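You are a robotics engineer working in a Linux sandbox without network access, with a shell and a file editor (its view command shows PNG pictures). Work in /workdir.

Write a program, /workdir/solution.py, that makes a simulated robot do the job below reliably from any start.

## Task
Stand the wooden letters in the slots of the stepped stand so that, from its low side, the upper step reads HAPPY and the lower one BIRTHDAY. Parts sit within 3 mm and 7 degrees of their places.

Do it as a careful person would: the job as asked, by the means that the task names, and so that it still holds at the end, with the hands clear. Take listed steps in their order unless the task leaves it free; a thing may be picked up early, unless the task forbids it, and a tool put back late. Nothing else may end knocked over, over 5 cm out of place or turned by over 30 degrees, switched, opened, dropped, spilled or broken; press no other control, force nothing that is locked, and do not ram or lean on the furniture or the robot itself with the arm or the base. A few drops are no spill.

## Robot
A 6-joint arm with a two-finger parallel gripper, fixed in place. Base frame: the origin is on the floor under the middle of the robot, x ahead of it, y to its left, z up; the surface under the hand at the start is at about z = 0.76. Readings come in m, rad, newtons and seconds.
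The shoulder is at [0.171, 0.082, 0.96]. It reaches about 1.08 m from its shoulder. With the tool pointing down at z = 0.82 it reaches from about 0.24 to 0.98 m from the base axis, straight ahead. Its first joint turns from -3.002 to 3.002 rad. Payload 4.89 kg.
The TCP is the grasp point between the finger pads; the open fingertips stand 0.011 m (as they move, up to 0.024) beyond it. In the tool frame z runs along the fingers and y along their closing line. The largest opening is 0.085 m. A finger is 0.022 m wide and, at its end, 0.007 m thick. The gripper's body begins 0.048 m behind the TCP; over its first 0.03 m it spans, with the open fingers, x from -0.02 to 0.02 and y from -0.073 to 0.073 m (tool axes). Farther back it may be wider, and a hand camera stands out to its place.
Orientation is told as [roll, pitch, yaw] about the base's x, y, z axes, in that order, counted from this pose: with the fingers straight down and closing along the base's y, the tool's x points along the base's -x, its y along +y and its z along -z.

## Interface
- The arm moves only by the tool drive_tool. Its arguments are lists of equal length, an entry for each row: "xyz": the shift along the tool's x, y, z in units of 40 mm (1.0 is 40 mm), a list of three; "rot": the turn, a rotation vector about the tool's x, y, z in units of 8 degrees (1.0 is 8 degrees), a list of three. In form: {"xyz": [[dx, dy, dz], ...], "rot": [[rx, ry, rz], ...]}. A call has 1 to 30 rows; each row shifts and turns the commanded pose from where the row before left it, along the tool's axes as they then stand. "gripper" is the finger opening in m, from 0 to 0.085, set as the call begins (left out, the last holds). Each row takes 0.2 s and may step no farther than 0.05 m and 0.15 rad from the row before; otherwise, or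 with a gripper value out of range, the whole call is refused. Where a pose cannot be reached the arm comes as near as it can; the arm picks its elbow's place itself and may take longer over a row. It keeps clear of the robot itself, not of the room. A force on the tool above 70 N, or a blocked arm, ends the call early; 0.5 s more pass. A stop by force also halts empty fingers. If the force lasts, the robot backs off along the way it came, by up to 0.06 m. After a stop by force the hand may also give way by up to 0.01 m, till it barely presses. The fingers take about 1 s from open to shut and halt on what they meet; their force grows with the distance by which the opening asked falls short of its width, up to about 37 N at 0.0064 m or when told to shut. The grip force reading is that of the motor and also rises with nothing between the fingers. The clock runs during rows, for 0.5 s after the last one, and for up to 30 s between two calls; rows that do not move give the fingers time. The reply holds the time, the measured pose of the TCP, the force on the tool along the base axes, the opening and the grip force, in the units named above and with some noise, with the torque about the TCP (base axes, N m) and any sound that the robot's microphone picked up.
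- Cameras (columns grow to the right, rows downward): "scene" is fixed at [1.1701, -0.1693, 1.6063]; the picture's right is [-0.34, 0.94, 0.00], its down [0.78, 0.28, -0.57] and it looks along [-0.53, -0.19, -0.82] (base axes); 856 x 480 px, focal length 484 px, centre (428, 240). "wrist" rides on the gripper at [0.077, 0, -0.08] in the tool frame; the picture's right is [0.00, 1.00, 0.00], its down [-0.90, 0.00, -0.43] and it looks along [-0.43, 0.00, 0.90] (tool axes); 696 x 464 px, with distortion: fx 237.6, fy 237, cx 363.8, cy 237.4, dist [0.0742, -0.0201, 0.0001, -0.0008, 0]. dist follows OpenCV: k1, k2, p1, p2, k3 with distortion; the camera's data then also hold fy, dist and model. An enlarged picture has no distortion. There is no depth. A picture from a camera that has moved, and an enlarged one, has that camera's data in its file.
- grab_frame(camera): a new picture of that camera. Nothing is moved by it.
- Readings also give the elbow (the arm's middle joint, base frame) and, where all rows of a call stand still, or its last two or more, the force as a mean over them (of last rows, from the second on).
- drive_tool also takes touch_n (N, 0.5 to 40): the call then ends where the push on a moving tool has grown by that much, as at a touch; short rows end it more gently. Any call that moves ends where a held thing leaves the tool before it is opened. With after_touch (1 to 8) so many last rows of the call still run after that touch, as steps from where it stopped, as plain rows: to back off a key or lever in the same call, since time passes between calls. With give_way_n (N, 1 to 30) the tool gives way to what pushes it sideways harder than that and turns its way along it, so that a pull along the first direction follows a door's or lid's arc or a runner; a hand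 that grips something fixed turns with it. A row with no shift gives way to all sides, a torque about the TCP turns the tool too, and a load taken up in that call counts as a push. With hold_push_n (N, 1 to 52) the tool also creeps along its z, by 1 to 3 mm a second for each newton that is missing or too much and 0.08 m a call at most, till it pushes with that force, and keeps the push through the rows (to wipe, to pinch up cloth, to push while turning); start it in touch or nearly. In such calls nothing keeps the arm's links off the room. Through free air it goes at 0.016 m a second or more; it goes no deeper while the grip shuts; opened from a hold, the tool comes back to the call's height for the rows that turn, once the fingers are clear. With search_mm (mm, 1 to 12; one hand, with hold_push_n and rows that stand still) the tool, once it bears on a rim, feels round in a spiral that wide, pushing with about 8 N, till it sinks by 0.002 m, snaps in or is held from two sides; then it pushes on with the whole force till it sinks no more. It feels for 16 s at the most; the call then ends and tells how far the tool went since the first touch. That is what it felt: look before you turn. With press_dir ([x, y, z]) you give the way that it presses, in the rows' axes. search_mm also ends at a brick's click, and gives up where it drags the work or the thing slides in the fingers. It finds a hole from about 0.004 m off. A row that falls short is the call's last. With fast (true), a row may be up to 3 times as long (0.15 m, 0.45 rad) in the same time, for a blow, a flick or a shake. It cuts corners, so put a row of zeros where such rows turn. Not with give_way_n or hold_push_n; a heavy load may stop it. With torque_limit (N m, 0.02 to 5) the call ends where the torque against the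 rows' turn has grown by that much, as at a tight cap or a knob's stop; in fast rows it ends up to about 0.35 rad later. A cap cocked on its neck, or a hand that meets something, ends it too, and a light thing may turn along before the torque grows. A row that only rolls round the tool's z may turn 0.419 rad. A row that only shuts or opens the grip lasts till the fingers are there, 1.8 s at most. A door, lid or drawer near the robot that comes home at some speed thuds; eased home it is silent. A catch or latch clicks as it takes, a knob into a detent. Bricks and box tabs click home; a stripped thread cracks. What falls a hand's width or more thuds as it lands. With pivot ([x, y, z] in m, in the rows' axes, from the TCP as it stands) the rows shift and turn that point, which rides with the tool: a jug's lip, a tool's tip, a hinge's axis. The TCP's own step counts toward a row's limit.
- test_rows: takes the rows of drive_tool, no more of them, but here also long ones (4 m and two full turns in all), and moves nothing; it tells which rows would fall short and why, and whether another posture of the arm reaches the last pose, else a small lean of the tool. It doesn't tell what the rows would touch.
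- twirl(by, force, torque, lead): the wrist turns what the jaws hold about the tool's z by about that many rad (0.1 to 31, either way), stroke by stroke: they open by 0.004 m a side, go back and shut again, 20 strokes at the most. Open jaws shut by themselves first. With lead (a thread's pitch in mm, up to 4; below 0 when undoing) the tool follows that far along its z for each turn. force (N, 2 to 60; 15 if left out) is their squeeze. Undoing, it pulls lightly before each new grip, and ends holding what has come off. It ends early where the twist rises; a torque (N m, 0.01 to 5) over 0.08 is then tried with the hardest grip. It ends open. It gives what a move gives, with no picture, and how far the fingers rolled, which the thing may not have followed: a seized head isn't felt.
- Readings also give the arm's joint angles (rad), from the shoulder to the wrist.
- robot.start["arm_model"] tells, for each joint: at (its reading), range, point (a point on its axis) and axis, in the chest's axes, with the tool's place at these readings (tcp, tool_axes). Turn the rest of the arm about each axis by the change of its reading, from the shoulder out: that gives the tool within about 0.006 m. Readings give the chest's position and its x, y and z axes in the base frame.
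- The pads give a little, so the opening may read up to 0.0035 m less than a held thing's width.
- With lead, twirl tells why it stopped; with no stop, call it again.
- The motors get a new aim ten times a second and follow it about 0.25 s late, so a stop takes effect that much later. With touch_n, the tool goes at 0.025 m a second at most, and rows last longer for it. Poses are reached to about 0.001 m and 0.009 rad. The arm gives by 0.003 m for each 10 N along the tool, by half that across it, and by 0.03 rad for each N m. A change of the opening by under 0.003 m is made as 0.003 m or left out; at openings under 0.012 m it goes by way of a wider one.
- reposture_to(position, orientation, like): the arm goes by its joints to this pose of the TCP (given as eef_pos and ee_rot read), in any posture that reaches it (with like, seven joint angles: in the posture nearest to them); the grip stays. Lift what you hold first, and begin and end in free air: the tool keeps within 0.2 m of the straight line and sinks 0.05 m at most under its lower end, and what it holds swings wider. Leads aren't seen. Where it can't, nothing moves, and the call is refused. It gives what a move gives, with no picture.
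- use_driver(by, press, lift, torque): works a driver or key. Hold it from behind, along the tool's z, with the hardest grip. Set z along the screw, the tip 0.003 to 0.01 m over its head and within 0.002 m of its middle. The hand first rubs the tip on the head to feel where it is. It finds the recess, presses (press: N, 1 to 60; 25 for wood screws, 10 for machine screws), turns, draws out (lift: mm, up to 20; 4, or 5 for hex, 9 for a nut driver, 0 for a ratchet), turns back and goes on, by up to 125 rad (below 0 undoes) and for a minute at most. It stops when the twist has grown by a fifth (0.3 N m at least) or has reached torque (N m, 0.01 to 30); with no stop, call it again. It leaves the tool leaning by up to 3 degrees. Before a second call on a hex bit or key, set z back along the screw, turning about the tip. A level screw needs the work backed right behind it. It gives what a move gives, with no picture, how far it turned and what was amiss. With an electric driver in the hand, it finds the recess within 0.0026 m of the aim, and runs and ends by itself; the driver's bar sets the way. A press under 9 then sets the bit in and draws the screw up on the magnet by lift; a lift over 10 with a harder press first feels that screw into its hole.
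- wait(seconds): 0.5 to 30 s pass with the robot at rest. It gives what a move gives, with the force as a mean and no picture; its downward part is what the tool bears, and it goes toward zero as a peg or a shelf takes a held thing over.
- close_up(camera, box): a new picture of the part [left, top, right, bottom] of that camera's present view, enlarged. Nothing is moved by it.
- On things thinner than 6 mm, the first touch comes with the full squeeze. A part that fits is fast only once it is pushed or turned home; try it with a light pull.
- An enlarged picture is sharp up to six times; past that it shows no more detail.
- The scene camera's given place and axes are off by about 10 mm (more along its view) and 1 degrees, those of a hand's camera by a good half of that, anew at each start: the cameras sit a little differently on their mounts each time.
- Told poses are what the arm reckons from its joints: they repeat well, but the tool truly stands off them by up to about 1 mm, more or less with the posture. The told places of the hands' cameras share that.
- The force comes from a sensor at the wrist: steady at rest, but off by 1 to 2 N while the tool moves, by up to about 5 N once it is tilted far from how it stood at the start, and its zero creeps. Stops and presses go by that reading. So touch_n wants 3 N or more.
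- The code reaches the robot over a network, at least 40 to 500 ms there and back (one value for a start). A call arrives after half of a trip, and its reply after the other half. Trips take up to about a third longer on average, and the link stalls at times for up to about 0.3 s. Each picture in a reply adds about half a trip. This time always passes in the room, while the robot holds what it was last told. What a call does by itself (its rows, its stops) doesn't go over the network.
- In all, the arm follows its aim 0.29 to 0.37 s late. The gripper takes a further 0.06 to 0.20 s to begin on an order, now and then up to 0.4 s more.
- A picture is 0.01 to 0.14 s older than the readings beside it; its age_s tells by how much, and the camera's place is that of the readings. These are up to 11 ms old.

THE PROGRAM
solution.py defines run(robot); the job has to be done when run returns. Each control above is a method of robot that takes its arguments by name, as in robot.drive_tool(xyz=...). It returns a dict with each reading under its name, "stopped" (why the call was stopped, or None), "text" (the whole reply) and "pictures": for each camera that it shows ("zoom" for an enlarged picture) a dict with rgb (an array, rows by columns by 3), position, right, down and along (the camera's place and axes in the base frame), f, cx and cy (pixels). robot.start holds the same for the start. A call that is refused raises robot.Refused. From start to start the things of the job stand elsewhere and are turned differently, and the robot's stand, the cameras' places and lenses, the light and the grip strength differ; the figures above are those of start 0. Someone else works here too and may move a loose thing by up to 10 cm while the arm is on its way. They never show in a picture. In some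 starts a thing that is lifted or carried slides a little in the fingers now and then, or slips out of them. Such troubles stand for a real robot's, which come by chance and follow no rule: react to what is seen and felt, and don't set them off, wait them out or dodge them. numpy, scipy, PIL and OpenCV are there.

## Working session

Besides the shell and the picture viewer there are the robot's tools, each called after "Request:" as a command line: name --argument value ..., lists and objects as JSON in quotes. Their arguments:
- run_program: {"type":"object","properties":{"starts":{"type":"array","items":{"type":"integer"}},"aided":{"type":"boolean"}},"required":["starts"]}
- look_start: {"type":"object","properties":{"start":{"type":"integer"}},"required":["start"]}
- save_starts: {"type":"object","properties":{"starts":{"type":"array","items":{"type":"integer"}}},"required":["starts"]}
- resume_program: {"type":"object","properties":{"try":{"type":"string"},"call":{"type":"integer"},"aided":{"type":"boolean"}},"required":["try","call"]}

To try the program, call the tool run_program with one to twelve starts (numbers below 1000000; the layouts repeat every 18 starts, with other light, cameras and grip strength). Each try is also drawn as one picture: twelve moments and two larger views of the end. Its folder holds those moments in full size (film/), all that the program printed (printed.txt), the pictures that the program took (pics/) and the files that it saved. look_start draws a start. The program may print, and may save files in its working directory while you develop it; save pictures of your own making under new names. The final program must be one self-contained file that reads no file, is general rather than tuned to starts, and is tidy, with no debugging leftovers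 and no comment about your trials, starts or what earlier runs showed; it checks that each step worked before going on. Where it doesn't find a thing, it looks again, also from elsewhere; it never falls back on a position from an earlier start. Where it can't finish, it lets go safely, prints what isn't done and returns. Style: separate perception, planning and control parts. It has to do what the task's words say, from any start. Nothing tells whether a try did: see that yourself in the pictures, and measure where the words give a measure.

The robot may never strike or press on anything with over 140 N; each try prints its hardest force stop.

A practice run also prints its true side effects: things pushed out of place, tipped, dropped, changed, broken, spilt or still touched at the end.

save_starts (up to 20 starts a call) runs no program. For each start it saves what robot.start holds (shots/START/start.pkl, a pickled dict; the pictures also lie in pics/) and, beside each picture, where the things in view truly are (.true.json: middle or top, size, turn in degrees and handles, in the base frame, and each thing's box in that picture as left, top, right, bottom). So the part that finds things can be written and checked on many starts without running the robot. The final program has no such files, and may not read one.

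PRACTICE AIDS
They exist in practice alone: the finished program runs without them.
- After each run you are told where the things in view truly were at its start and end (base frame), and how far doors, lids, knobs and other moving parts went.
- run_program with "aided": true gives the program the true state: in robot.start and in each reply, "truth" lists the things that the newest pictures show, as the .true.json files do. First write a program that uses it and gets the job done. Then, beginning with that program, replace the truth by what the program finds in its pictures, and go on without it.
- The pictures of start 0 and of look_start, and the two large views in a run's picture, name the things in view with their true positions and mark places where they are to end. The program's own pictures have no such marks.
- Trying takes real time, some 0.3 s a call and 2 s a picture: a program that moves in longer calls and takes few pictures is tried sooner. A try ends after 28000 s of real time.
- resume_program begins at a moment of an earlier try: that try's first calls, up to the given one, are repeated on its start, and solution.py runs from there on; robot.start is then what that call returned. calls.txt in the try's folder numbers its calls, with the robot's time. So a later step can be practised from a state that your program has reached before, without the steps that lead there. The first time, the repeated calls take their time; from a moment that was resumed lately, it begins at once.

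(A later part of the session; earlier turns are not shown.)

Request:
run_program --starts '[0]' --aided true

```text
start 0: the program ran to its end; ended at 350 s after 238 calls; force stops 0; side effects: none; picture: runs/003_start0/film.png
truly, at the start (base frame, m): stepped letter stand middle [0.717, -0.424, 0.796], turned -134.0 degrees; red wooden letter middle [0.379, -0.603, 0.791], turned 168.0 degrees; yellow wooden letter middle [0.74, -0.227, 0.791], turned -51.0 degrees; blue wooden letter middle [0.464, -0.575, 0.791], turned 44.0 degrees; blue wooden letter middle [0.513, -0.407, 0.791], turned -26.0 degrees; green wooden letter middle [0.977, -0.204, 0.791], turned 40.0 degrees; orange wooden letter middle [0.504, -0.524, 0.791], turned -147.0 degrees; teal wooden letter middle [0.826, -0.208, 0.791], turned -152.0 degrees; pink wooden letter middle [0.686, -0.247, 0.791], turned 23.0 degrees; purple wooden letter middle [0.575, -0.44, 0.791], turned -74.0 degrees; red wooden letter middle [0.841, -0.134, 0.791], turned -114.0 degrees; white wooden letter middle [0.459, -0.639, 0.791], turned -93.0 degrees; yellow wooden letter middle [0.683, -0.334, 0.791], turned -70.0 degrees; green wooden letter middle [0.618, -0.289, 0.791], turned 128.0 degrees
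truly, at the end (base frame, m): stepped letter stand middle [0.717, -0.424, 0.796], turned -134.0 degrees; red wooden letter middle [0.379, -0.603, 0.791], turned 168.0 degrees; yellow wooden letter middle [0.74, -0.227, 0.791], turned -51.0 degrees; blue wooden letter middle [0.464, -0.575, 0.791], turned 44.0 degrees; blue wooden letter middle [0.513, -0.407, 0.791], turned -26.0 degrees; green wooden letter middle [0.977, -0.204, 0.791], turned 40.0 degrees; orange wooden letter middle [0.504, -0.524, 0.791], turned -147.0 degrees; teal wooden letter middle [0.826, -0.208, 0.791], turned -152.0 degrees; pink wooden letter middle [0.686, -0.247, 0.791], turned 23.0 degrees; purple wooden letter middle [0.575, -0.44, 0.791], turned -74.0 degrees; red wooden letter middle [0.841, -0.134, 0.791], turned -114.0 degrees; white wooden letter middle [0.459, -0.639, 0.791], turned -93.0 degrees; yellow wooden letter middle [0.683, -0.334, 0.791], turned -70.0 degrees; green wooden letter middle [0.618, -0.289, 0.791], turned 128.0 degrees

go [ 0.5702 -0.375   1.02  ] err mm [ -9.64 501.84  26.  ] rot [-0.1678 -0.0014  1.3515] None 310.3 [0.045, 0.017, 0.0, 1.836, 1.946, 1.695, -1.663] []
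go [ 0.683 -0.334  1.02 ] err mm [-137.2  578.5   10.6] rot [-0.1697 -0.004   1.3532] None 312.5 [0.283, 0.108, 0.0, 1.772, 1.943, 1.714, -0.623] []
go [ 0.7958 -0.293   1.02  ] err mm [-265.86  655.86   -5.4 ] rot [-1.7150e-01  6.0000e-04  1.3551e+00] None 316.7 [0.494, 0.253, 0.0, 1.632, 1.913, 1.726, 1.927] []
go [ 0.7958 -0.293   0.9   ] err mm [-253.36  641.46   -4.1 ] rot [-1.701e-01  9.000e-04  1.355e+00] None 318.1 [0.463, 0.379, 0.0, 1.799, 2.21, 1.724, 1.894] []
go [ 0.7958 -0.293   1.02  ] err mm [-265.46  655.56   -5.8 ] rot [-0.1703 -0.0016  1.3571] None 320.9 [0.494, 0.253, 0.0, 1.632, 1.915, 1.726, 1.925] []
go [ 0.7233 -0.2943  1.02  ] err mm [-207.21  586.63    1.8 ] rot [-1.6590e-01 -6.0000e-04  1.3495e+00] None 325.2 [0.387, 0.12, 0.0, 1.777, 1.941, 1.719, -0.515] []
go [ 0.6509 -0.2957  1.02  ] err mm [-149.96  517.4     9.  ] rot [-0.171  -0.0073  1.3538] None 326.6 [0.262, -0.012, 0.0, 1.904, 1.962, 1.712, -0.229] []
go [ 0.6509 -0.2957  0.9   ] err mm [-137.46  502.9    10.8 ] rot [-0.1692 -0.0034  1.3562] None 328.0 [0.227, 0.141, 0.0, 2.082, 2.297, 1.71, -0.265] []
go [ 0.6509 -0.2957  1.02  ] err mm [-149.56  517.6     8.9 ] rot [-0.1721 -0.0072  1.3557] None 330.8 [0.264, -0.01, 0.0, 1.904, 1.963, 1.714, -0.227] []
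go [ 0.6817 -0.2554  1.02  ] err mm [-213.41  515.71    0.7 ] rot [-0.1691 -0.0046  1.353 ] None 332.4 [0.363, -0.019, 0.0, 1.929, 1.963, 1.719, -0.56] []
go [ 0.7126 -0.2151  1.02  ] err mm [-276.46  513.42   -7.2 ] rot [-0.1718 -0.0036  1.3494] None 336.3 [0.468, -0.014, 0.0, 1.941, 1.965, 1.724, 1.59] []
go [ 0.7126 -0.2151  0.9   ] err mm [-263.76  499.12   -5.3 ] rot [-0.1718 -0.0036  1.3494] None 337.7 [0.428, 0.143, 0.0, 2.124, 2.307, 1.723, 1.552] []
go [ 0.7126 -0.2151  1.02  ] err mm [-275.96  513.12   -6.7 ] rot [-0.1723 -0.0057  1.3495] None 340.5 [0.466, -0.014, 0.0, 1.941, 1.965, 1.724, 1.59] []
go [ 0.618 -0.289  1.02 ] err mm [-130.4  480.4   11.1] rot [-0.1664 -0.0015  1.3502] None 344.3 [0.202, -0.077, 0.0, 1.96, 1.957, 1.707, -0.717] []
go [ 0.5234 -0.3629  1.02  ] err mm [ 14.96 446.88  28.8 ] rot [-1.7120e-01 -9.0000e-04  1.3546e+00] None 346.8 [-0.045, -0.065, 0.0, 1.911, 1.951, 1.688, -2.072] []
go [ 0.5234 -0.3629  0.9   ] err mm [ 26.96 433.18  30.8 ] rot [-0.1706  0.0014  1.3525] None 348.2 [-0.073, 0.087, 0.0, 2.093, 2.286, 1.686, -2.098] []
```

```bash
cd /workdir; cut -c1-190 runs/003_start0/printed.txt | awk 'NR<=32 || (NR>32 && NR%1==0 && NR<50)' | sed 's/  */ /g'
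```

```text
go [ 0.7215 -0.4285 1. ] err mm [-0.11 0.31 -0.1 ] rot [-0.0028 -0. 0.0014] None 2.2 [-0.745, 0.738, 0.0, 0.916, 1.655, 1.573, 0.038] []
go [ 0.77 -0.477 0.9785] err mm [-20.25 20.65 9.11] rot [-0.1046 -0.1104 0.0023] None 4.8 [-0.75, 1.176, 0.0, 0.079, 1.058, 1.56, 0.031] []
go [ 0.6618 -0.3688 1.0112] err mm [-22.97 23.27 -13.16] rot [-0.1045 -0.1047 0.0024] None 8.3 [-0.73, 0.295, 0.0, 1.822, 2.613, 1.597, 0.047] []
go [ 0.7234 -0.424 1. ] err mm [-22.78 22.7 -1.6 ] rot [-0.1025 -0.1083 0.0014] None 11.9 [-0.737, 0.569, 0.0, 1.246, 1.965, 1.574, -0.738] []
go [ 0.7215 -0.4195 1. ] err mm [-22.41 22.59 -2.1 ] rot [-0.1013 -0.1066 -0.0037] None 15.2 [-0.733, 0.562, 0.0, 1.258, 1.967, 1.576, -1.515] []
go [ 0.6713 -0.4697 0.9912] err mm [-21.69 21.51 -2.06] rot [-0.1038 -0.105 0. ] None 18.0 [-0.953, 0.531, 0.0, 1.354, 1.97, 1.203, -1.749] []
go [ 0.717 -0.4226 1.02 ] err mm [-24.9 24.5 -2.5] rot [-0.1031 -0.1047 0.0016] None 21.6 [-0.742, 0.538, 0.0, 1.244, 1.929, 1.576, -2.314] []
go [ 0.7163 -0.4228 1.02 ] err mm [-24.3 24.58 -2.5 ] rot [-0.1031 -0.1075 -0.0024] None 24.6 [-0.742, 0.536, 0.0, 1.25, 1.936, 1.574, -2.833] []
go [ 0.717 -0.4304 1. ] err mm [-24.1 32.08 16. ] rot [ 0.073 -0.1783 -2.3857] None 27.4 [-0.738, 0.539, 0.0, 1.248, 1.937, 1.581, -3.06] []
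go [ 0.7125 -0.4285 1. ] err mm [-14.19 32.61 16.2 ] rot [ 0.0708 -0.1777 -2.3819] None 30.7 [-0.731, 0.548, 0.0, 1.234, 1.93, 1.583, -2.271] []
go [ 0.7627 -0.3783 0.9912] err mm [-67.01 -89.21 23.54] rot [ 0.068 -0.1787 -2.3877] None 33.5 [-0.878, 0.789, 0.0, 0.78, 1.452, 1.335, -2.445] []
go [ 0.7156 -0.4242 1.02 ] err mm [-19.52 24.84 16.6 ] rot [ 0.0773 -0.1787 -2.3889] None 36.9 [-0.738, 0.538, 0.0, 1.199, 1.887, 1.578, -1.66] []
go [ 0.717 -0.424 1.02 ] err mm [-20.6 24.6 16.6] rot [-0.1641 0.1653 3.0989] None 41.3 [-0.737, 0.539, 0.0, 1.194, 1.883, 1.583, -3.058] []
go [ 0.8343 -0.3433 0.92 ] err mm [-150.05 -65.11 103.2 ] rot [-0.1484 0.172 3.0807] None 42.3 [-0.754, 0.534, 0.0, 1.236, 1.915, 1.59, -3.058] []
go [ 0.7856 -0.3936 0.92 ] err mm [-49.93 32.95 102.5 ] rot [-0.144 0.1719 3.0807] None 44.9 [-0.654, 0.588, 0.0, 1.15, 1.88, 1.606, -2.96] []
go [ 0.737 -0.444 0.92 ] err mm [ 49.7 130.9 102.8] rot [-0.1461 0.1741 3.0805] None 47.5 [-0.562, 0.66, 0.0, 1.033, 1.831, 1.62, -2.868] []
go [ 0.6884 -0.4944 0.92 ] err mm [149.83 229.05 101.6 ] rot [-0.1463 0.1698 3.0809] None 50.2 [-0.475, 0.754, 0.0, 0.874, 1.761, 1.63, -2.782] []
go [ 0.6397 -0.5447 0.92 ] err mm [249.05 326.81 100.8 ] rot [-0.144 0.1719 3.0807] None 52.8 [-0.394, 0.88, 0.0, 0.649, 1.656, 1.641, -2.702] []
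go [ 0.6397 -0.5447 1.02 ] err mm [239.35 338.91 100.1 ] rot [-0.1484 0.172 3.0807] None 55.6 [-0.386, 0.908, 0.0, 0.34, 1.377, 1.641, -2.693] []
go [ 0.5218 -0.5152 1.02 ] err mm [370.85 304.56 101.5 ] rot [ 0.1399 -0.1804 -2.9889] None 56.7 [-0.386, 1.049, 0.0, 0.058, 1.243, 1.639, -2.665] []
go [ 0.4039 -0.4856 1.02 ] err mm [489.95 275.62 101. ] rot [ 0.0514 -0.1833 -2.2353] None 57.7 [-0.384, 1.068, 0.0, 0.019, 1.225, 1.641, -2.651] []
go [ 0.4039 -0.4856 0.9 ] err mm [502.25 261.62 102.8 ] rot [ 0.049 -0.1839 -2.2355] None 59.2 [-0.394, 0.942, 0.0, 0.581, 1.662, 1.639, -2.66] []
go [ 0.4039 -0.4856 1.02 ] err mm [490.55 275.32 102. ] rot [ 0.0556 -0.19 -2.2347] None 62.0 [-0.384, 1.051, 0.0, 0.058, 1.25, 1.641, -2.651] []
go [ 0.379 -0.603 1.02 ] err mm [470.3 448.6 89.6] rot [ 0.09 -0.1914 -2.5523] None 63.6 [-0.337, 0.703, 0.0, 0.737, 1.58, 1.648, -3.058] []
go [ 0.3541 -0.7204 1.02 ] err mm [494.75 567.28 89.8 ] rot [-1.6720e-01 -8.0000e-04 1.3589e+00] None 64.7 [-0.335, 0.707, 0.0, 0.73, 1.567, 1.651, -3.063] []
go [ 0.3541 -0.7204 0.9 ] err mm [506.85 552.68 91.3 ] rot [-1.6890e-01 -5.0000e-04 1.3428e+00] None 67.0 [-0.347, 0.754, 0.0, 0.951, 1.838, 1.651, -3.058] []
go [ 0.3541 -0.7204 1.02 ] err mm [494.75 566.78 89.9 ] rot [-0.17 -0.0017 1.3517] None 69.8 [-0.335, 0.707, 0.0, 0.731, 1.571, 1.653, -3.056] []
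go [ 0.3913 -0.6582 1.02 ] err mm [404.82 553.81 78.6 ] rot [-0.1726 0.0027 1.3588] None 75.0 [-0.291, 0.524, 0.0, 1.056, 1.71, 1.662, -0.651] []
go [ 0.4285 -0.596 1.02 ] err mm [315.69 540.14 66.9 ] rot [-0.1733 -0.0046 1.3563] None 78.8 [-0.244, 0.379, 0.0, 1.3, 1.81, 1.663, 1.391] []
go [ 0.4285 -0.596 0.9 ] err mm [327.79 525.84 68.4 ] rot [-0.1681 -0.0022 1.3571] None 80.2 [-0.262, 0.478, 0.0, 1.463, 2.07, 1.662, 1.374] []
go [ 0.4285 -0.596 1.02 ] err mm [315.19 540.14 67.1 ] rot [-0.1711 -0.0023 1.3572] None 83.0 [-0.244, 0.379, 0.0, 1.297, 1.805, 1.663, 1.389] []
go [ 0.5376 -0.4493 1.02 ] err mm [ 88.27 529.38 38.4 ] rot [-0.171 -0.0035 1.3598] None 87.8 [-0.047, 0.133, 0.0, 1.682, 1.922, 1.686, -1.119] []
go [ 0.6467 -0.3025 1.02 ] err mm [-140.74 518.52 10. ] rot [-1.7340e-01 8.0000e-04 1.3568e+00] None 90.1 [0.251, -0.005, 0.0, 1.895, 1.957, 1.717, -1.796] []
go [ 0.6467 -0.3025 0.9 ] err mm [-128.54 503.92 12. ] rot [-0.1708 0.0026 1.3547] None 91.5 [0.213, 0.145, 0.0, 2.073, 2.29, 1.712, -1.831] []
go [ 0.6467 -0.3025 1.02 ] err mm [-141.04 518.82 10.4 ] rot [-0.1739 -0.0014 1.3579] None 94.3 [0.25, -0.007, 0.0, 1.895, 1.955, 1.716, -1.794] []
go [ 0.74 -0.227 1.02 ] err mm [-287.5 548.9 -8. ] rot [-0.1714 -0.0022 1.3568] None 96.5 [0.496, 0.056, 0.0, 1.871, 1.958, 1.726, -0.569] []
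go [ 0.8333 -0.1515 1.02 ] err mm [-433.96 579.28 -26.8 ] rot [-1.7020e-01 2.0000e-04 1.3555e+00] None 100.5 [0.724, 0.178, 0.0, 1.773, 1.943, 1.728, 1.826] []
go [ 0.8333 -0.1515 0.9 ] err mm [-421.36 564.88 -25.2 ] rot [-1.7030e-01 1.0000e-04 1.3575e+00] None 102.0 [0.688, 0.318, 0.0, 1.944, 2.258, 1.728, 1.789] []
go [ 0.8333 -0.1515 1.02 ] err mm [-433.66 579.28 -26. ] rot [-0.1707 -0.002 1.3576] None 104.7 [0.723, 0.176, 0.0, 1.773, 1.944, 1.728, 1.824] []
go [ 0.7652 -0.1764 1.02 ] err mm [-356. 532.96 -17. ] rot [-0.171 -0.0034 1.3588] None 108.8 [0.602, 0.049, 0.0, 1.897, 1.963, 1.728, -0.463] []
go [ 0.6971 -0.2012 1.02 ] err mm [-278.54 486.75 -7.9 ] rot [-0.1673 -0.0061 1.3594] None 110.0 [0.457, -0.068, 0.0, 1.995, 1.967, 1.719, -0.368] []
go [ 0.6971 -0.2012 0.9 ] err mm [-266.74 472.35 -5.9 ] rot [-0.1667 -0.0027 1.3596] None 111.4 [0.417, 0.094, 0.0, 2.183, 2.32, 1.721, -0.408] []
go [ 0.6971 -0.2012 1.02 ] err mm [-278.24 486.15 -7.4 ] rot [-0.1696 -0.0053 1.3594] None 114.2 [0.457, -0.068, 0.0, 1.995, 1.967, 1.723, -0.368] []
go [ 0.5389 -0.345 1.02 ] err mm [-13.99 447.26 25.4 ] rot [-0.1687 -0.003 1.3612] None 116.0 [-0.007, -0.086, 0.0, 1.937, 1.953, 1.689, -0.483] []
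go [ 0.3806 -0.4887 1.02 ] err mm [249.66 407.88 58.4 ] rot [-0.1678 -0. 1.3565] None 117.9 [-0.34, 0.117, 0.0, 1.655, 1.904, 1.651, -0.902] []
go [ 0.3806 -0.4887 0.9 ] err mm [261.46 393.88 60.3 ] rot [-1.7100e-01 4.0000e-04 1.3563e+00] None 119.3 [-0.358, 0.243, 0.0, 1.824, 2.203, 1.651, -0.92] []
go [ 0.3806 -0.4887 1.02 ] err mm [249.16 408.98 58.3 ] rot [-1.7110e-01 -9.0000e-04 1.3582e+00] None 122.1 [-0.339, 0.113, 0.0, 1.658, 1.908, 1.655, -0.902] []
go [ 0.4114 -0.5543 1.02 ] err mm [289.24 491.51 63.6 ] rot [-1.6800e-01 4.0000e-04 1.3595e+00] None 123.3 [-0.272, 0.278, 0.0, 1.443, 1.848, 1.662, -0.749] []
go [ 0.4421 -0.6199 1.02 ] err mm [328.82 573.24 69.2 ] rot [-0.1708 -0.0052 1.3566] None 127.2 [-0.222, 0.445, 0.0, 1.197, 1.77, 1.665, -2.705] []
```

```bash
cd /workdir; cat > dev/base.py <<'E'
import numpy as np, pickle, time, cv2
from scipy.spatial.transform import Rotation as Rot
R0=np.diag([-1.,1.,-1.])
def pose_of(r): return np.array(r['eef_pos'],float), Rot.from_euler('xyz',r['ee_rot']).as_matrix()@R0
def rz(a): return Rot.from_euler('z',a).as_matrix()
def down(yaw,pitch=0.): return rz(yaw)@Rot.from_euler('y',pitch).as_matrix()@R0
class Kin:
    def __init__(s,start):
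        m=start['arm_model']; pts=np.array(m['point'])+start['chest position']; ax=np.array(m['axis']); n=ax[1]
        flat=lambda v: np.linalg.norm(v-n*(v@n))
        s.base=pts[0]; s.upper=flat(pts[3]-pts[1]); s.fore=flat(pts[4]-pts[3]); s.side=(pts[5]-pts[0])@n
        s.wrist=(pts[6]-pts[5])@ax[5]; s.hand=(np.array(m['tcp'])+start['chest position']-pts[5])@ax[6]
    def solve(s,p,R):
        z=R[:,2]; W=p-s.hand*z-s.base; rho=np.hypot(W[0],W[1])
        if rho<0.3: return None
        q1=np.arctan2(W[1],W[0])-np.arcsin(s.side/rho)
        u=np.array([np.cos(q1),np.sin(q1),0]); n=np.array([-u[1],u[0],0])
        a5=np.cross(z,n); a5/=np.linalg.norm(a5)
        W1=W-s.wrist*a5; r,h=W1@u,W1[2]
        c=(r*r+h*h-s.upper**2-s.fore**2)/(2*s.upper*s.fore)
        if c>np.cos(0.2): return None
        q3=np.arccos(c); q2=np.arctan2(r,h)-np.arctan2(s.fore*np.sin(q3),s.upper+s.fore*c)
        q4=q2+q3-np.arctan2(-a5[2],a5@u); q5=np.arccos(-z@n)
        q6=np.arctan2(-R[:,0]@np.cross(z,a5),-R[:,0]@a5)
        if abs(q6)>2.93: return None
        return np.array([q1,q2,0,q3,q4,q5,q6])
class Arm:
    def __init__(s,robot):
        s.r=robot; s.last=robot.start; s.p,s.R=pose_of(robot.start); s.k=Kin(robot.start)
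    def path(s,p,R,step=0.045):
        qa=np.array(s.last['joint angles']); qb=s.k.solve(p,R)
        if qb is None: return None
        turn=(qb[0]-qa[0])-(qb[6]-qa[6])
        rv=Rot.from_matrix(s.R.T@rz(-turn)@R).as_rotvec()
        n=int(max(1,np.ceil(np.linalg.norm(p-s.p)/step),np.ceil((abs(turn)+np.linalg.norm(rv))/0.14)))
        return [(s.p+(p-s.p)*t,rz(turn*t)@s.R@Rot.from_rotvec(rv*t).as_matrix()) for t in np.arange(1,n+1)/n]
    def go(s,p,R,step=0.045,quiet=False,**kw):
        p=np.array(p,float); P=s.path(p,R,step)
        if P is None: print('unreachable',p); return None
        xyz=[];rot=[];pc,Rc=s.p,s.R
        for pi,Ri in P:
            xyz.append((Rc.T@(pi-pc)/0.04).tolist()); rot.append((Rot.from_matrix(Rc.T@Ri).as_rotvec()/np.radians(8)).tolist()); pc,Rc=pi,Ri
        for k in range(0,len(P),30):
            s.last=s.r.drive_tool(xyz=xyz[k:k+30],rot=rot[k:k+30],**kw)
            if s.last['stopped']: break
        s.p,s.R=p,R
        mp,mR=pose_of(s.last); e=Rot.from_matrix(mR@R.T).as_rotvec()
        q=s.k.solve(mp,mR)
        if not quiet: print('go',np.round(p,4),'err',np.round((mp-p)*1000,1),np.round(e*1000,1),s.last['stopped'],s.last['clock'],'dq',None if q is None else np.round(abs(q-s.last['joint angles']).max(),3))
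        if s.last['stopped'] or np.linalg.norm(mp-p)>0.004 or np.linalg.norm(e)>0.025:
            print(s.last['text']); s.p,s.R=mp,mR
        return s.last
CAM=np.array([0.077,0,-0.08])
def px_of(pic,P):
    d=np.atleast_2d(P)-pic['position']; x=d@pic['right']; y=d@pic['down']; z=d@pic['along']
    x=x/z;y=y/z
    if 'dist' in pic:
        k1,k2=pic['dist'][:2]; r2=x*x+y*y; g=1+k1*r2+k2*r2*r2; x=x*g;y=y*g
    return np.c_[pic['cx']+pic['f']*x,pic['cy']+pic['f']*y]
WR=dict(right=np.array([0,1.,0]),down=np.array([-0.9026,0,-0.4305]),along=np.array([-0.4305,0,0.9026]))
def wrist_cam(p,R): return dict(position=p+R@CAM,right=R@WR['right'],down=R@WR['down'],along=R@WR['along'],f=237.6,cx=363.8,cy=237.4,dist=[0.0742,-0.0201])
def zoom_on(robot,a,P,zoom,out,tag):
    u=px_of(wrist_cam(*pose_of(a.last)),np.array(P))[0]
    w,h=348/zoom,232/zoom
    u=np.clip(u,[w,h],[696-w,464-h]); box=[int(u[0]-w),int(u[1]-h),int(u[0]+w),int(u[1]+h)]
    r=robot.close_up(camera='wrist',box=box)
    out.append(dict(tag=tag,pic=r['pictures']['zoom'],pose=pose_of(a.last),truth=r.get('truth'),text=r['text'],box=box))
def scene_zoom(robot,a,P,zoom,out,tag):
    u=px_of(robot.start['pictures']['scene'],np.array(P))[0]
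    w,h=428/zoom,240/zoom
    u=np.clip(u,[w,h],[856-w,480-h]); box=[int(u[0]-w),int(u[1]-h),int(u[0]+w),int(u[1]+h)]
    r=robot.close_up(camera='scene',box=box)
    out.append(dict(tag=tag,pic=r['pictures']['zoom'],pose=pose_of(a.last),truth=r.get('truth'),text=r['text'],box=box,scene=True))
E
cat dev/base.py > solution.py; cat >> solution.py <<'E'
def run(robot):
    a=Arm(robot); out=[]
    things=robot.start['truth']
    st=[t for t in things if 'stand' in t['name']][0]
    c=np.array(st['centre'])
    for yaw,pitch,z,zoom in [(-45,0,1.0,2.1),(-45,-10,1.0,2),(-45,20,0.98,2.1),(0,0,1.0,2),(45,0,1.0,1.8),(45,20,0.96,2),(45,-20,0.99,2),(90,0,1.02,2),(110,0,1.02,2),(-90,0,1.0,2),(-135,0,1.0,1.8),(-135,20,0.98,2),(-170,0,1.02,2)]:
        R=down(np.radians(yaw),-np.radians(pitch))
        d=R@WR['along']*0.98-0.2*(R@WR['down'])
        camz=z+0.08
        cam=c-d*(camz-c[2])/-d[2]
        if a.go(cam-R@CAM,R) is None: continue
        a.last=robot.wait(seconds=0.5)
        zoom_on(robot,a,c,zoom,out,'stand')
    a.go([c[0],c[1],1.02],down(np.radians(-45)))
    ax=np.array([np.cos(np.radians(st['yaw'])),np.sin(np.radians(st['yaw'])),0])
    for k in (-0.14,-0.07,0,0.07,0.14):
        R=down(np.radians(-45)); t=c+k*ax
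        a.go([t[0],t[1],0.92]+np.array([-0.01,0.01,0]),R); a.last=robot.wait(seconds=0.5)
        zoom_on(robot,a,t,2.5,out,'stand')
    dome=np.array([0.70,-0.74])
    for t in things:
        if 'wooden' not in t['name']: continue
        P=np.array(t['centre'])
        for off in (90,-90,20):
            yaw=np.radians(t['yaw']+off)
            dd=0.12 if off!=20 else 0.05
            p=P-dd*np.array([np.cos(yaw),np.sin(yaw),0]); p[2]=0.9
            cam=p+down(yaw)@CAM
            if a.k.solve(p+[0,0,0.12],down(yaw)) is None: continue
            if np.linalg.norm(p[:2]-dome)<0.26 or np.linalg.norm(cam[:2]-dome)<0.22: continue
            a.go([a.p[0],a.p[1],1.02],a.R)
            a.go([p[0],p[1],1.02],down(yaw))
            a.go(p,down(yaw)); a.last=robot.wait(seconds=0.5)
            zoom_on(robot,a,P,5,out,(t['name'].split()[0],t['centre'],t['yaw'],off))
    a.go([a.p[0],a.p[1],1.02],a.R)
    sc=robot.start['pictures']['scene']
    p=np.array([0.72,-0.2,1.1])
    for yaw,g in ((20,0.085),(20,0.03),(20,0.012),(110,0.03),(-70,0.03)):
        R=down(np.radians(yaw),0); R=Rot.from_rotvec(np.radians(-50)*sc['right']).as_matrix()@R
        if a.go(p,R,gripper=g) is None: continue
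        a.last=robot.wait(seconds=1.5); print(a.last['text'])
        scene_zoom(robot,a,p-0.1*R[:,2],2,out,('hand',yaw,g))
        r=robot.grab_frame(camera='wrist'); out.append(dict(tag=('handw',yaw,g),pic=r['pictures']['wrist'],pose=pose_of(a.last)))
    pickle.dump(out,open('data.pkl','wb'))
E
python3 - <<'E'
import sys; sys.path.insert(0,'/workdir/dev')
from base import *
s=pickle.load(open('/workdir/shots/0/start.pkl','rb')); k=Kin(s); print(vars(k)); print(k.solve(*pose_of(s)),s['joint angles'])
p=np.array([0.6713-0.02169,-0.4697+0.02151,0.9912-0.00206]); R=Rot.from_rotvec([-0.1038,-0.105,0]).as_matrix()@down(np.radians(45),-np.radians(20))
print(k.solve(p,R),[-0.953, 0.531, 0.0, 1.354, 1.97, 1.203, -1.749])
E
```

```text
{'base': array([ 5.990e-02, -1.000e-04,  9.603e-01]), 'upper': np.float64(0.4250511541016516), 'fore': np.float64(0.3919836853416057), 'side': np.float64(0.13400829000000003), 'wrist': np.float64(-0.09997611000000002), 'hand': np.float64(0.24204625999999999)}
[-0.93772579  0.61072122  0.          1.01922013  1.62994135  1.57079633
 -0.93572579] [-0.937, 0.129, 0.0, 1.689, 1.819, 1.571, -0.937]
None [-0.953, 0.531, 0.0, 1.354, 1.97, 1.203, -1.749]
```

```bash
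cd /workdir; sed -i 's/s.wrist=(pts\[6\]-pts\[5\])@ax\[5\]/s.wrist=abs((pts[6]-pts[5])@ax[5])/' dev/base.py solution.py; python3 - <<'E'
import sys; sys.path.insert(0,'/workdir/dev')
from base import *
s=pickle.load(open('/workdir/shots/0/start.pkl','rb')); k=Kin(s); print(k.solve(*pose_of(s)),s['joint angles'])
p=np.array([0.6713-0.02169,-0.4697+0.02151,0.9912-0.00206]); R=Rot.from_rotvec([-0.1038,-0.105,0]).as_matrix()@down(np.radians(45),-np.radians(20))
print(k.solve(p,R),[-0.953, 0.531, 0.0, 1.354, 1.97, 1.203, -1.749])
E
```

```text
[-0.93772579  0.13012325  0.          1.68918087  1.81930412  1.57079633
 -0.93572579] [-0.937, 0.129, 0.0, 1.689, 1.819, 1.571, -0.937]
[-0.95336201  0.53107403  0.          1.35414263  1.96999098  1.94023951
 -1.74899226] [-0.953, 0.531, 0.0, 1.354, 1.97, 1.203, -1.749]
```

```bash
cd /workdir; sed -i 's/q5=np.arccos(-z@n)/q5=np.arccos(z@n)/' dev/base.py solution.py
```

```text
(no output)
```

Request:
run_program --starts '[0]' --aided true

```text
start 0: the program ran to its end; ended at 357 s after 234 calls; force stops 0; side effects: none; picture: runs/004_start0/film.png
truly, at the start (base frame, m): stepped letter stand middle [0.717, -0.424, 0.796], turned -134.0 degrees; red wooden letter middle [0.379, -0.603, 0.791], turned 168.0 degrees; yellow wooden letter middle [0.74, -0.227, 0.791], turned -51.0 degrees; blue wooden letter middle [0.464, -0.575, 0.791], turned 44.0 degrees; blue wooden letter middle [0.513, -0.407, 0.791], turned -26.0 degrees; green wooden letter middle [0.977, -0.204, 0.791], turned 40.0 degrees; orange wooden letter middle [0.504, -0.524, 0.791], turned -147.0 degrees; teal wooden letter middle [0.826, -0.208, 0.791], turned -152.0 degrees; pink wooden letter middle [0.686, -0.247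, 0.791], turned 23.0 degrees; purple wooden letter middle [0.575, -0.44, 0.791], turned -74.0 degrees; red wooden letter middle [0.841, -0.134, 0.791], turned -114.0 degrees; white wooden letter middle [0.459, -0.639, 0.791], turned -93.0 degrees; yellow wooden letter middle [0.683, -0.334, 0.791], turned -70.0 degrees; green wooden letter middle [0.618, -0.289, 0.791], turned 128.0 degrees
truly, at the end (base frame, m): stepped letter stand middle [0.717, -0.424, 0.796], turned -134.0 degrees; red wooden letter middle [0.379, -0.603, 0.791], turned 168.0 degrees; yellow wooden letter middle [0.74, -0.227, 0.791], turned -51.0 degrees; blue wooden letter middle [0.464, -0.575, 0.791], turned 44.0 degrees; blue wooden letter middle [0.513, -0.407, 0.791], turned -26.0 degrees; green wooden letter middle [0.977, -0.204, 0.791], turned 40.0 degrees; orange wooden letter middle [0.504, -0.524, 0.791], turned -147.0 degrees; teal wooden letter middle [0.826, -0.208, 0.791], turned -152.0 degrees; pink wooden letter middle [0.686, -0.247, 0.791], turned 23.0 degrees; purple wooden letter middle [0.575, -0.44, 0.791], turned -74.0 degrees; red wooden letter middle [0.841, -0.134, 0.791], turned -114.0 degrees; white wooden letter middle [0.459, -0.639, 0.791], turned -93.0 degrees; yellow wooden letter middle [0.683, -0.334, 0.791], turned -70.0 degrees; green wooden letter middle [0.618, -0.289, 0.791], turned 128.0 degrees
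 -0.3629  1.02  ] err [ 0.3  0.4 -1.9] [-7.   0.9 -5.2] None 324.4 dq 0.001
go [ 0.72 -0.2   1.1 ] err [ 0.1  0.6 -3.8] [-4.3  4.5 -1.4] None 327.6 dq 0.002
clock: 329.8
eef_pos: [0.72, -0.1995, 1.0962]
ee_rot: [-0.01, -0.869, 0.353]
force: [1.8, -1.5, -0.8]
mean force: [1.87, -1.37, -0.69]
ft_torque: [0.21, 0.05, 0.2]
grip_width: 0.0851
finger_force: 0.0
joint angles: [-0.738, 0.225, 0.0, 1.796, 2.531, 0.833, -0.885]
elbow: [0.135, -0.0589, 1.374]
chest position: [-0.0001, -0.0001, 0.9603]
chest axes: [[1.0, 0.0, 0.0], [0.0, 1.0, 0.0], [0.0, 0.0, 1.0]]
go [ 0.72 -0.2   1.1 ] err [ 0.   0.5 -3.8] [-4.2  2.4 -2.2] None 332.1 dq 0.001
clock: 334.2
eef_pos: [0.72, -0.1995, 1.0962]
ee_rot: [-0.01, -0.869, 0.353]
force: [1.8, -1.2, -0.6]
mean force: [1.88, -1.36, -0.72]
ft_torque: [0.19, 0.07, 0.19]
grip_width: 0.0295
finger_force: 0.0
joint angles: [-0.738, 0.225, 0.0, 1.796, 2.531, 0.833, -0.885]
elbow: [0.135, -0.0589, 1.374]
chest position: [-0.0001, -0.0001, 0.9603]
chest axes: [[1.0, 0.0, 0.0], [0.0, 1.0, 0.0], [0.0, 0.0, 1.0]]
go [ 0.72 -0.2   1.1 ] err [ 0.   0.5 -3.8] [-4.2  2.4 -2.2] None 336.1 dq 0.001
clock: 338.2
eef_pos: [0.72, -0.1995, 1.0962]
ee_rot: [-0.01, -0.869, 0.353]
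force: [2.1, -1.4, -0.8]
mean force: [1.92, -1.39, -0.7]
ft_torque: [0.2, 0.1, 0.22]
grip_width: 0.0115
finger_force: 0.1
joint angles: [-0.738, 0.225, 0.0, 1.796, 2.531, 0.833, -0.885]
elbow: [0.135, -0.0589, 1.374]
chest position: [-0.0001, -0.0001, 0.9603]
chest axes: [[1.0, 0.0, 0.0], [0.0, 1.0, 0.0], [0.0, 0.0, 1.0]]
go [ 0.72 -0.2   1.1 ] err [ 0.3  0.7 -3. ] [-4.5  4.4 -0.4] None 343.5 dq 0.001
clock: 345.6
eef_pos: [0.7203, -0.1992, 1.0969]
ee_rot: [-0.867, 0.004, 1.918]
force: [2.4, -1.3, -0.6]
mean force: [2.38, -1.08, -0.46]
ft_torque: [0.17, 0.14, 0.21]
grip_width: 0.0295
finger_force: 0.1
joint angles: [-0.738, 0.225, 0.0, 1.792, 2.524, 0.833, -2.457]
elbow: [0.135, -0.0589, 1.374]
chest position: [-0.0001, -0.0001, 0.9603]
chest axes: [[1.0, 0.0, 0.0], [0.0, 1.0, 0.0], [0.0, 0.0, 1.0]]
go [ 0.72 -0.2   1.1 ] err [ 0.3  0.5 -3.2] [-5.7  1.9 -1.8] None 354.7 dq 0.001
clock: 356.8
eef_pos: [0.7203, -0.1995, 1.0965]
ee_rot: [0.869, -0.007, -1.225]
force: [2.8, -1.2, -0.7]
mean force: [2.69, -1.12, -0.54]
ft_torque: [0.18, 0.16, 0.21]
grip_width: 0.0295
finger_force: 0.1
joint angles: [-0.738, 0.225, 0.0, 1.796, 2.534, 0.833, 0.686]
elbow: [0.135, -0.059, 1.374]
chest position: [-0.0001, -0.0001, 0.9603]
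chest axes: [[1.0, 0.0, 0.0], [0.0, 1.0, 0.0], [0.0, 0.0, 1.0]]
```

```bash
cd /workdir; grep -E "^go|unreach|grip_w" runs/004_start0/printed.txt | sed 's/  */ /g' | cut -c1-120 | (head -22; echo ...; tail -14)
```

```text
go [ 0.7215 -0.4285 1. ] err [0.2 0.5 0.4] [ 0.7 6.4 -1.6] None 2.0 dq 0.002
go [ 0.7469 -0.4539 0.9878] err [0.4 1. 0.5] [-3.2 1. -1.1] None 4.6 dq 0.003
go [ 0.6618 -0.3688 1.0112] err [-0.6 0.4 0.1] [1.5 1.5 0.4] None 7.8 dq 0.002
go [ 0.7234 -0.424 1. ] err [-0.1 0.4 0.3] [ 1. -2. 2.] None 11.8 dq 0.002
go [ 0.7215 -0.4195 1. ] err [0.3 0.4 0. ] [ 2.8 -0. -0.4] None 15.2 dq 0.001
go [ 0.6713 -0.4697 0.9912] err [ 0.3 0.7 -0.2] [-2. -1.9 -1.4] None 18.9 dq 0.001
go [ 0.7693 -0.3717 0.9685] err [ 0.3 -0.1 -0.1] [-4.1 1.5 -2.7] None 23.2 dq 0.001
go [ 0.717 -0.4226 1.02 ] err [ 0.4 -0.1 0.6] [0. 0. 2.2] None 27.4 dq 0.001
go [ 0.7165 -0.4227 1.02 ] err [ 0.2 -0.4 0.3] [-1.9 -0.7 0.1] None 30.2 dq 0.001
go [ 0.717 -0.4304 1. ] err [ 0. -0.2 0.1] [ 0. 2. -0.2] None 37.4 dq 0.002
go [ 0.7125 -0.4285 1. ] err [-0.2 -1. 0. ] [ 2.8 -0. -3.8] None 40.8 dq 0.002
go [ 0.7722 -0.3688 1.0112] err [0.5 0.2 0.3] [-1.3 -1.4 -1.1] None 43.6 dq 0.001
go [ 0.7156 -0.4242 1.02 ] err [ 0.2 -0.1 0.9] [-4.9 -0.9 3.1] None 47.2 dq 0.002
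go [ 0.717 -0.424 1.02 ] err [0.6 0.2 0.6] [-2.1 -4.9 -1.6] None 52.6 dq 0.002
go [ 0.8043 -0.3133 0.92 ] err [ 0.7 -0.2 0.4] [-3.5 3.5 -3.6] None 54.2 dq 0.001
go [ 0.7556 -0.3636 0.92 ] err [ 0.6 -0.4 0.4] [-1.4 -1.4 -3.6] None 56.8 dq 0.002
go [ 0.707 -0.414 0.92 ] err [0.6 0. 0.4] [ 0. 0. -3.6] None 59.4 dq 0.001
go [ 0.6584 -0.4644 0.92 ] err [ 0.5 -0.2 0.5] [ 0. 0. -3.6] None 61.9 dq 0.001
go [ 0.6097 -0.5147 0.92 ] err [0.8 0.9 1. ] [-2.8 2.8 -3.6] None 65.5 dq 0.001
go [ 0.6097 -0.5147 1.02 ] err [1.1 0.6 0.7] [-2.8 2.8 -3.6] None 69.2 dq 0.002
go [ 0.4039 -0.4856 1.02 ] err [ 0.7 -0.2 0.6] [-5.4 -6. -1.8] None 71.6 dq 0.003
go [ 0.4039 -0.4856 0.9 ] err [ 0.6 -0.1 1.2] [-4.7 -3.1 -1.8] None 73.0 dq 0.003
...
go [ 0.7126 -0.2151 1.02 ] err [ 0. 0.2 -3.1] [-5.9 4.3 -3.6] None 314.7 dq 0.001
go [ 0.5234 -0.3629 1.02 ] err [-0. -0.1 -2.3] [-5.4 2.1 -3.2] None 320.2 dq 0.001
go [ 0.5234 -0.3629 0.9 ] err [-0.7 0.1 -2.5] [-4.6 2.7 -5.2] None 321.6 dq 0.001
go [ 0.5234 -0.3629 1.02 ] err [ 0.3 0.4 -1.9] [-7. 0.9 -5.2] None 324.4 dq 0.001
go [ 0.72 -0.2 1.1 ] err [ 0.1 0.6 -3.8] [-4.3 4.5 -1.4] None 327.6 dq 0.002
grip_width: 0.0851
go [ 0.72 -0.2 1.1 ] err [ 0. 0.5 -3.8] [-4.2 2.4 -2.2] None 332.1 dq 0.001
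grip_width: 0.0295
go [ 0.72 -0.2 1.1 ] err [ 0. 0.5 -3.8] [-4.2 2.4 -2.2] None 336.1 dq 0.001
grip_width: 0.0115
go [ 0.72 -0.2 1.1 ] err [ 0.3 0.7 -3. ] [-4.5 4.4 -0.4] None 343.5 dq 0.001
grip_width: 0.0295
go [ 0.72 -0.2 1.1 ] err [ 0.3 0.5 -3.2] [-5.7 1.9 -1.8] None 354.7 dq 0.001
grip_width: 0.0295
```

```bash
cd /workdir; python3 - <<'E'
import pickle,cv2,numpy as np
D=pickle.load(open('runs/004_start0/data.pkl','rb'))
L=[d for d in D if isinstance(d['tag'],tuple) and len(d['tag'])==4]
print(len(D),len(L))
ims=[]
for i,d in enumerate(L):
    im=d['pic']['rgb'][:,168:528,::-1]; im=cv2.resize(im,(200,256),interpolation=cv2.INTER_AREA).copy()
    cv2.putText(im,f"{i} {d['tag'][0]} {d['tag'][3]}",(2,12),0,0.45,(255,255,255),1); ims.append(im)
while len(ims)%8: ims.append(ims[0]*0)
cv2.imwrite('view/a.png',np.vstack([np.hstack(ims[k:k+8]) for k in range(0,len(ims),8)]))
H=[d for d in D if isinstance(d['tag'],tuple) and d['tag'][0]=='hand']
W=[d for d in D if isinstance(d['tag'],tuple) and d['tag'][0]=='handw']
ims=[h['pic']['rgb'][:,:,::-1] for h in H]+[cv2.resize(W[1]['pic']['rgb'][:,:,::-1],(856,480))]
cv2.imwrite('view/b.png',np.vstack([np.hstack(ims[k:k+2]) for k in range(0,6,2)]))
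E
```

```text
59 31
```

View /workdir/view/a.png

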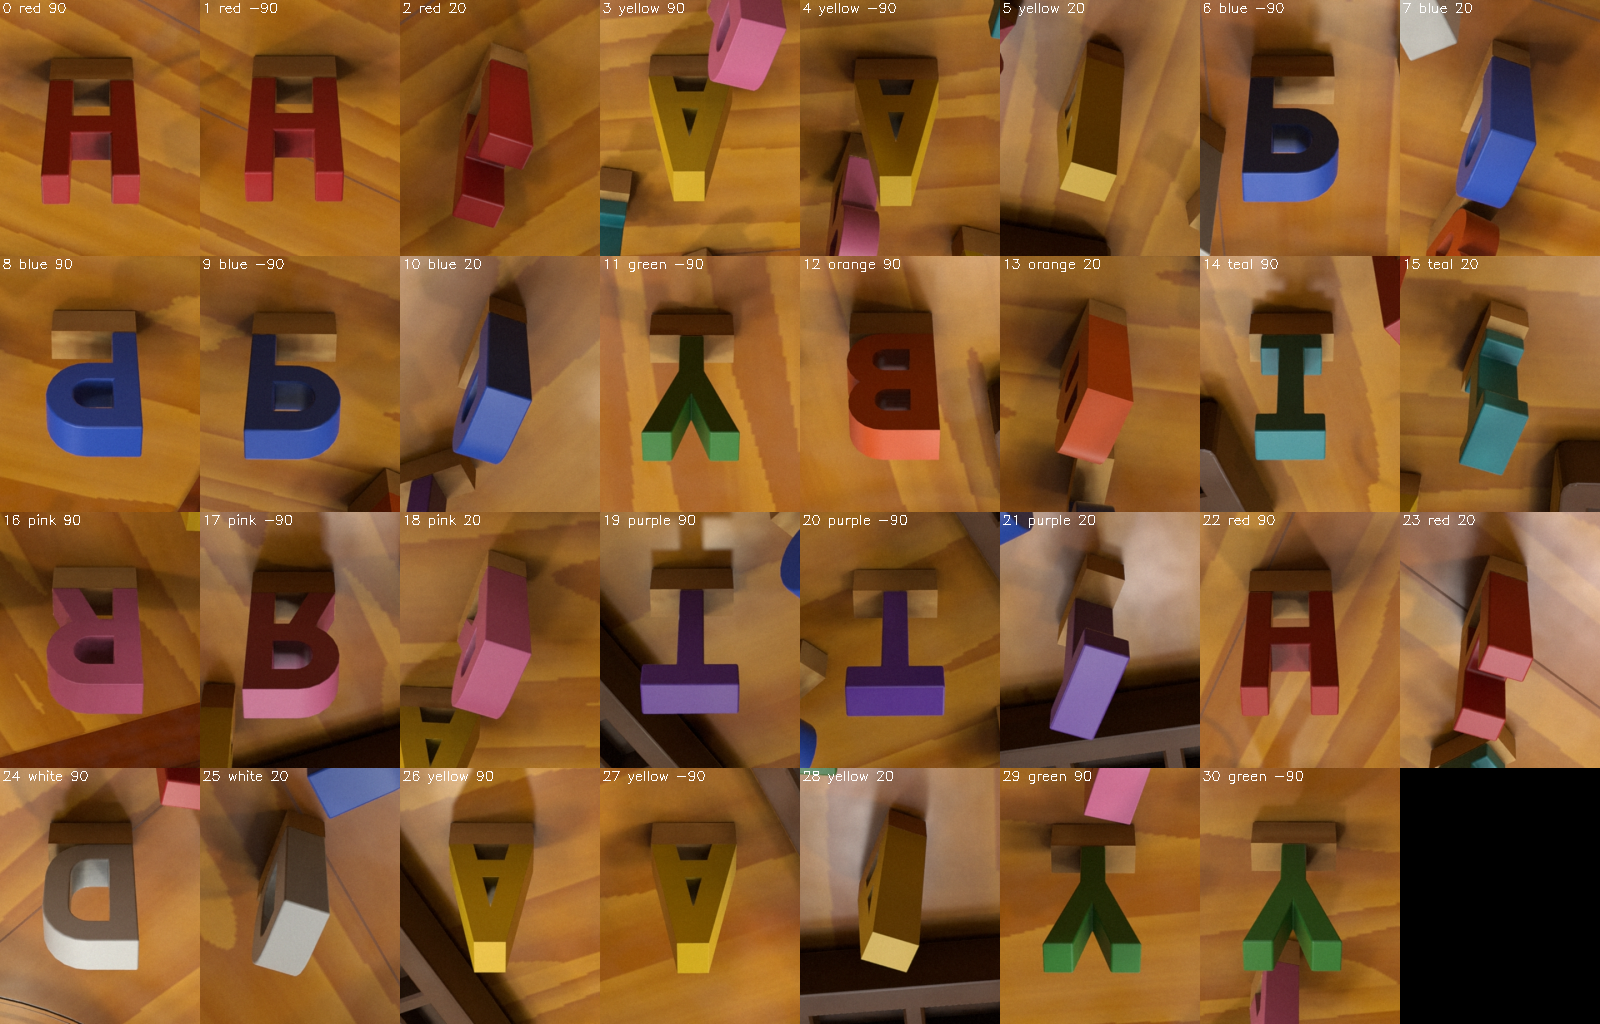

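View /workdir/view/b.png

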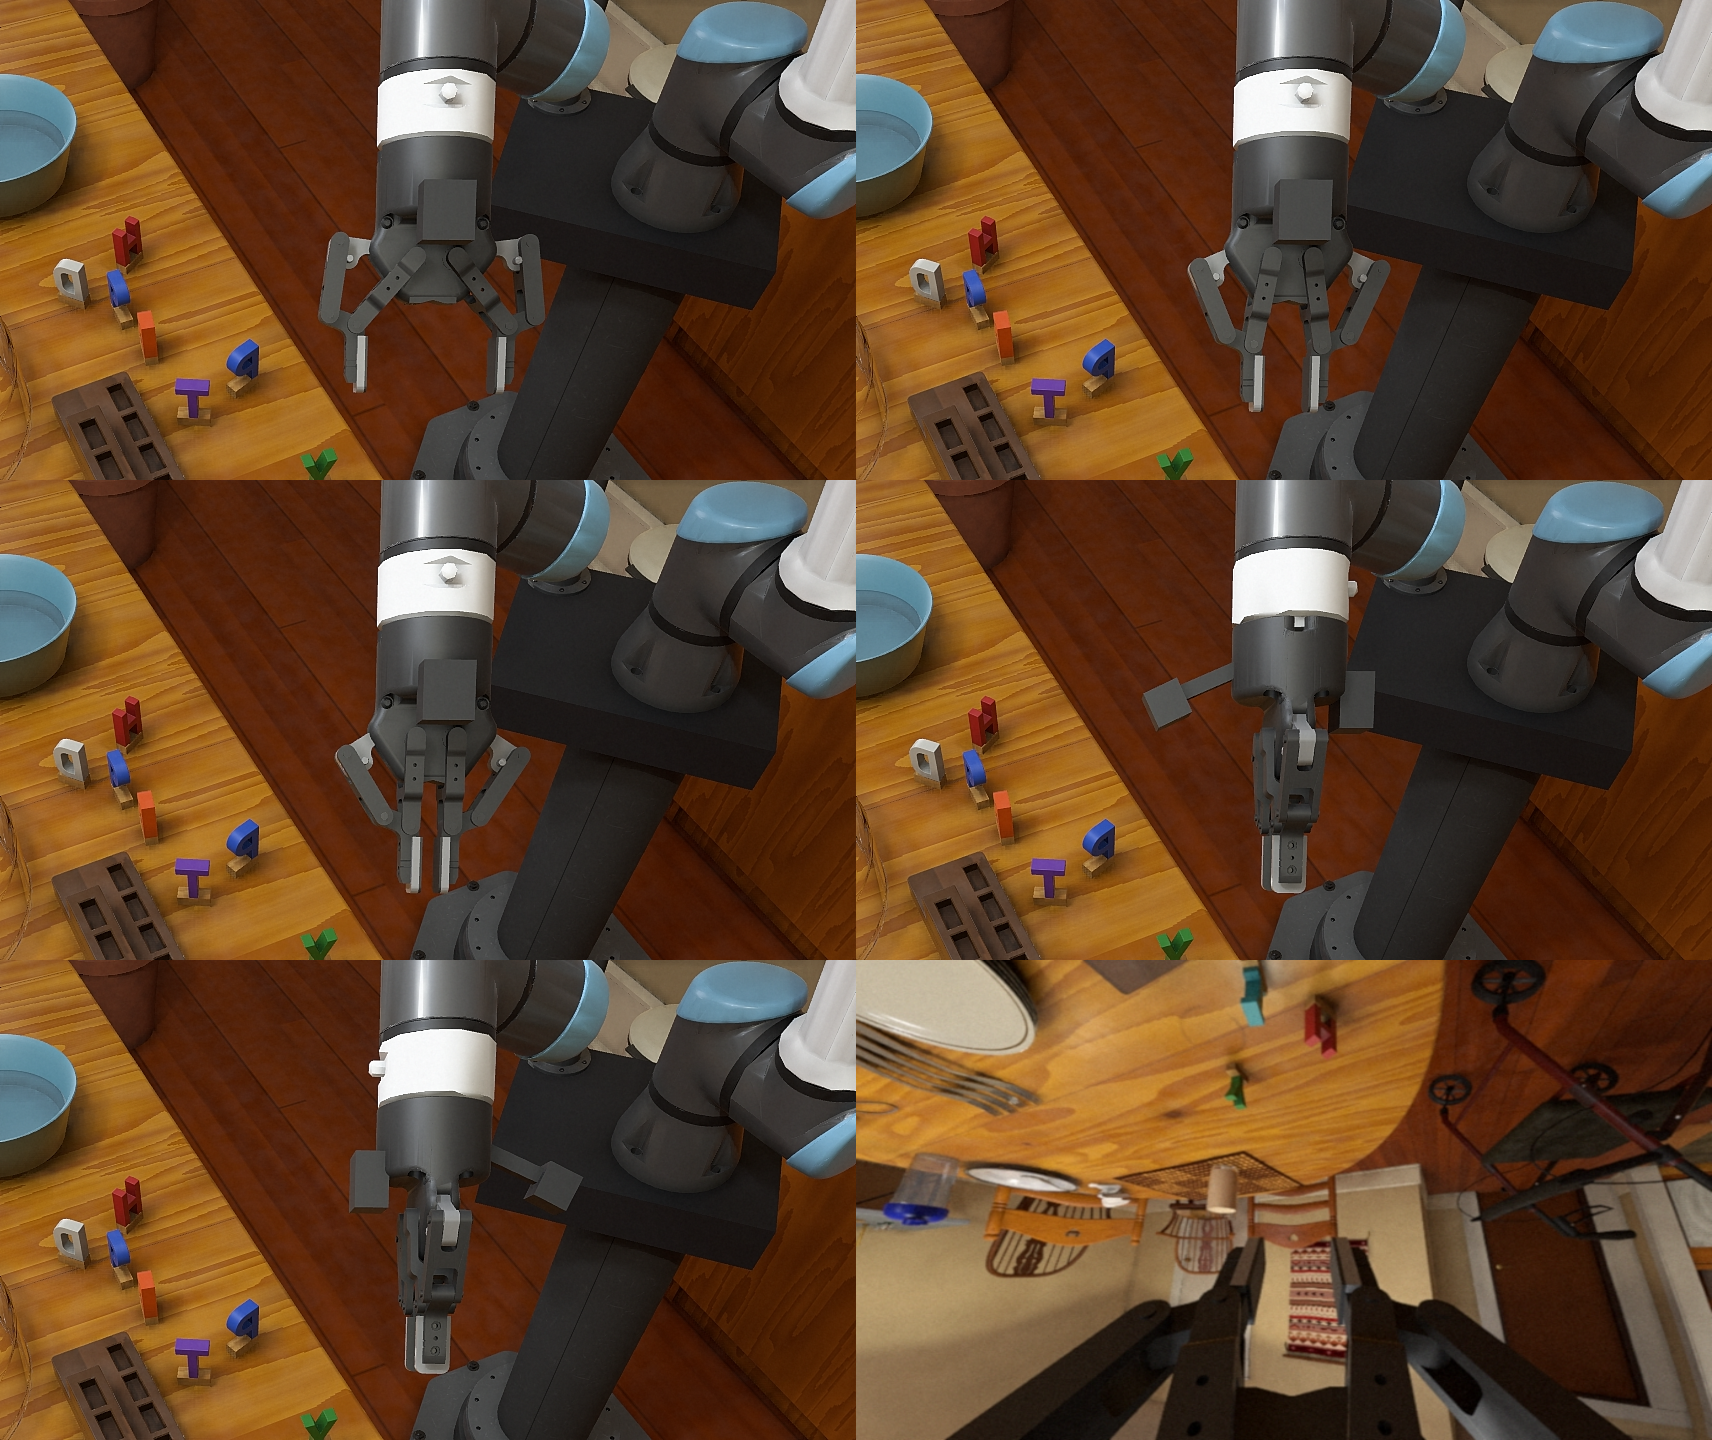

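```bash
cd /workdir; python3 - <<'E'
import pickle,cv2,numpy as np
D=pickle.load(open('runs/004_start0/data.pkl','rb'))
S=[d for d in D if d['tag']=='stand']
print(len(S))
g=lambda i:(255*(S[i]['pic']['rgb'][:,:,::-1]/255.)**0.7).astype(np.uint8)
cv2.imwrite('view/a.png',np.vstack([np.hstack([g(14),g(15)]),np.hstack([g(5),g(8)])]))
E
```

```text
18
```

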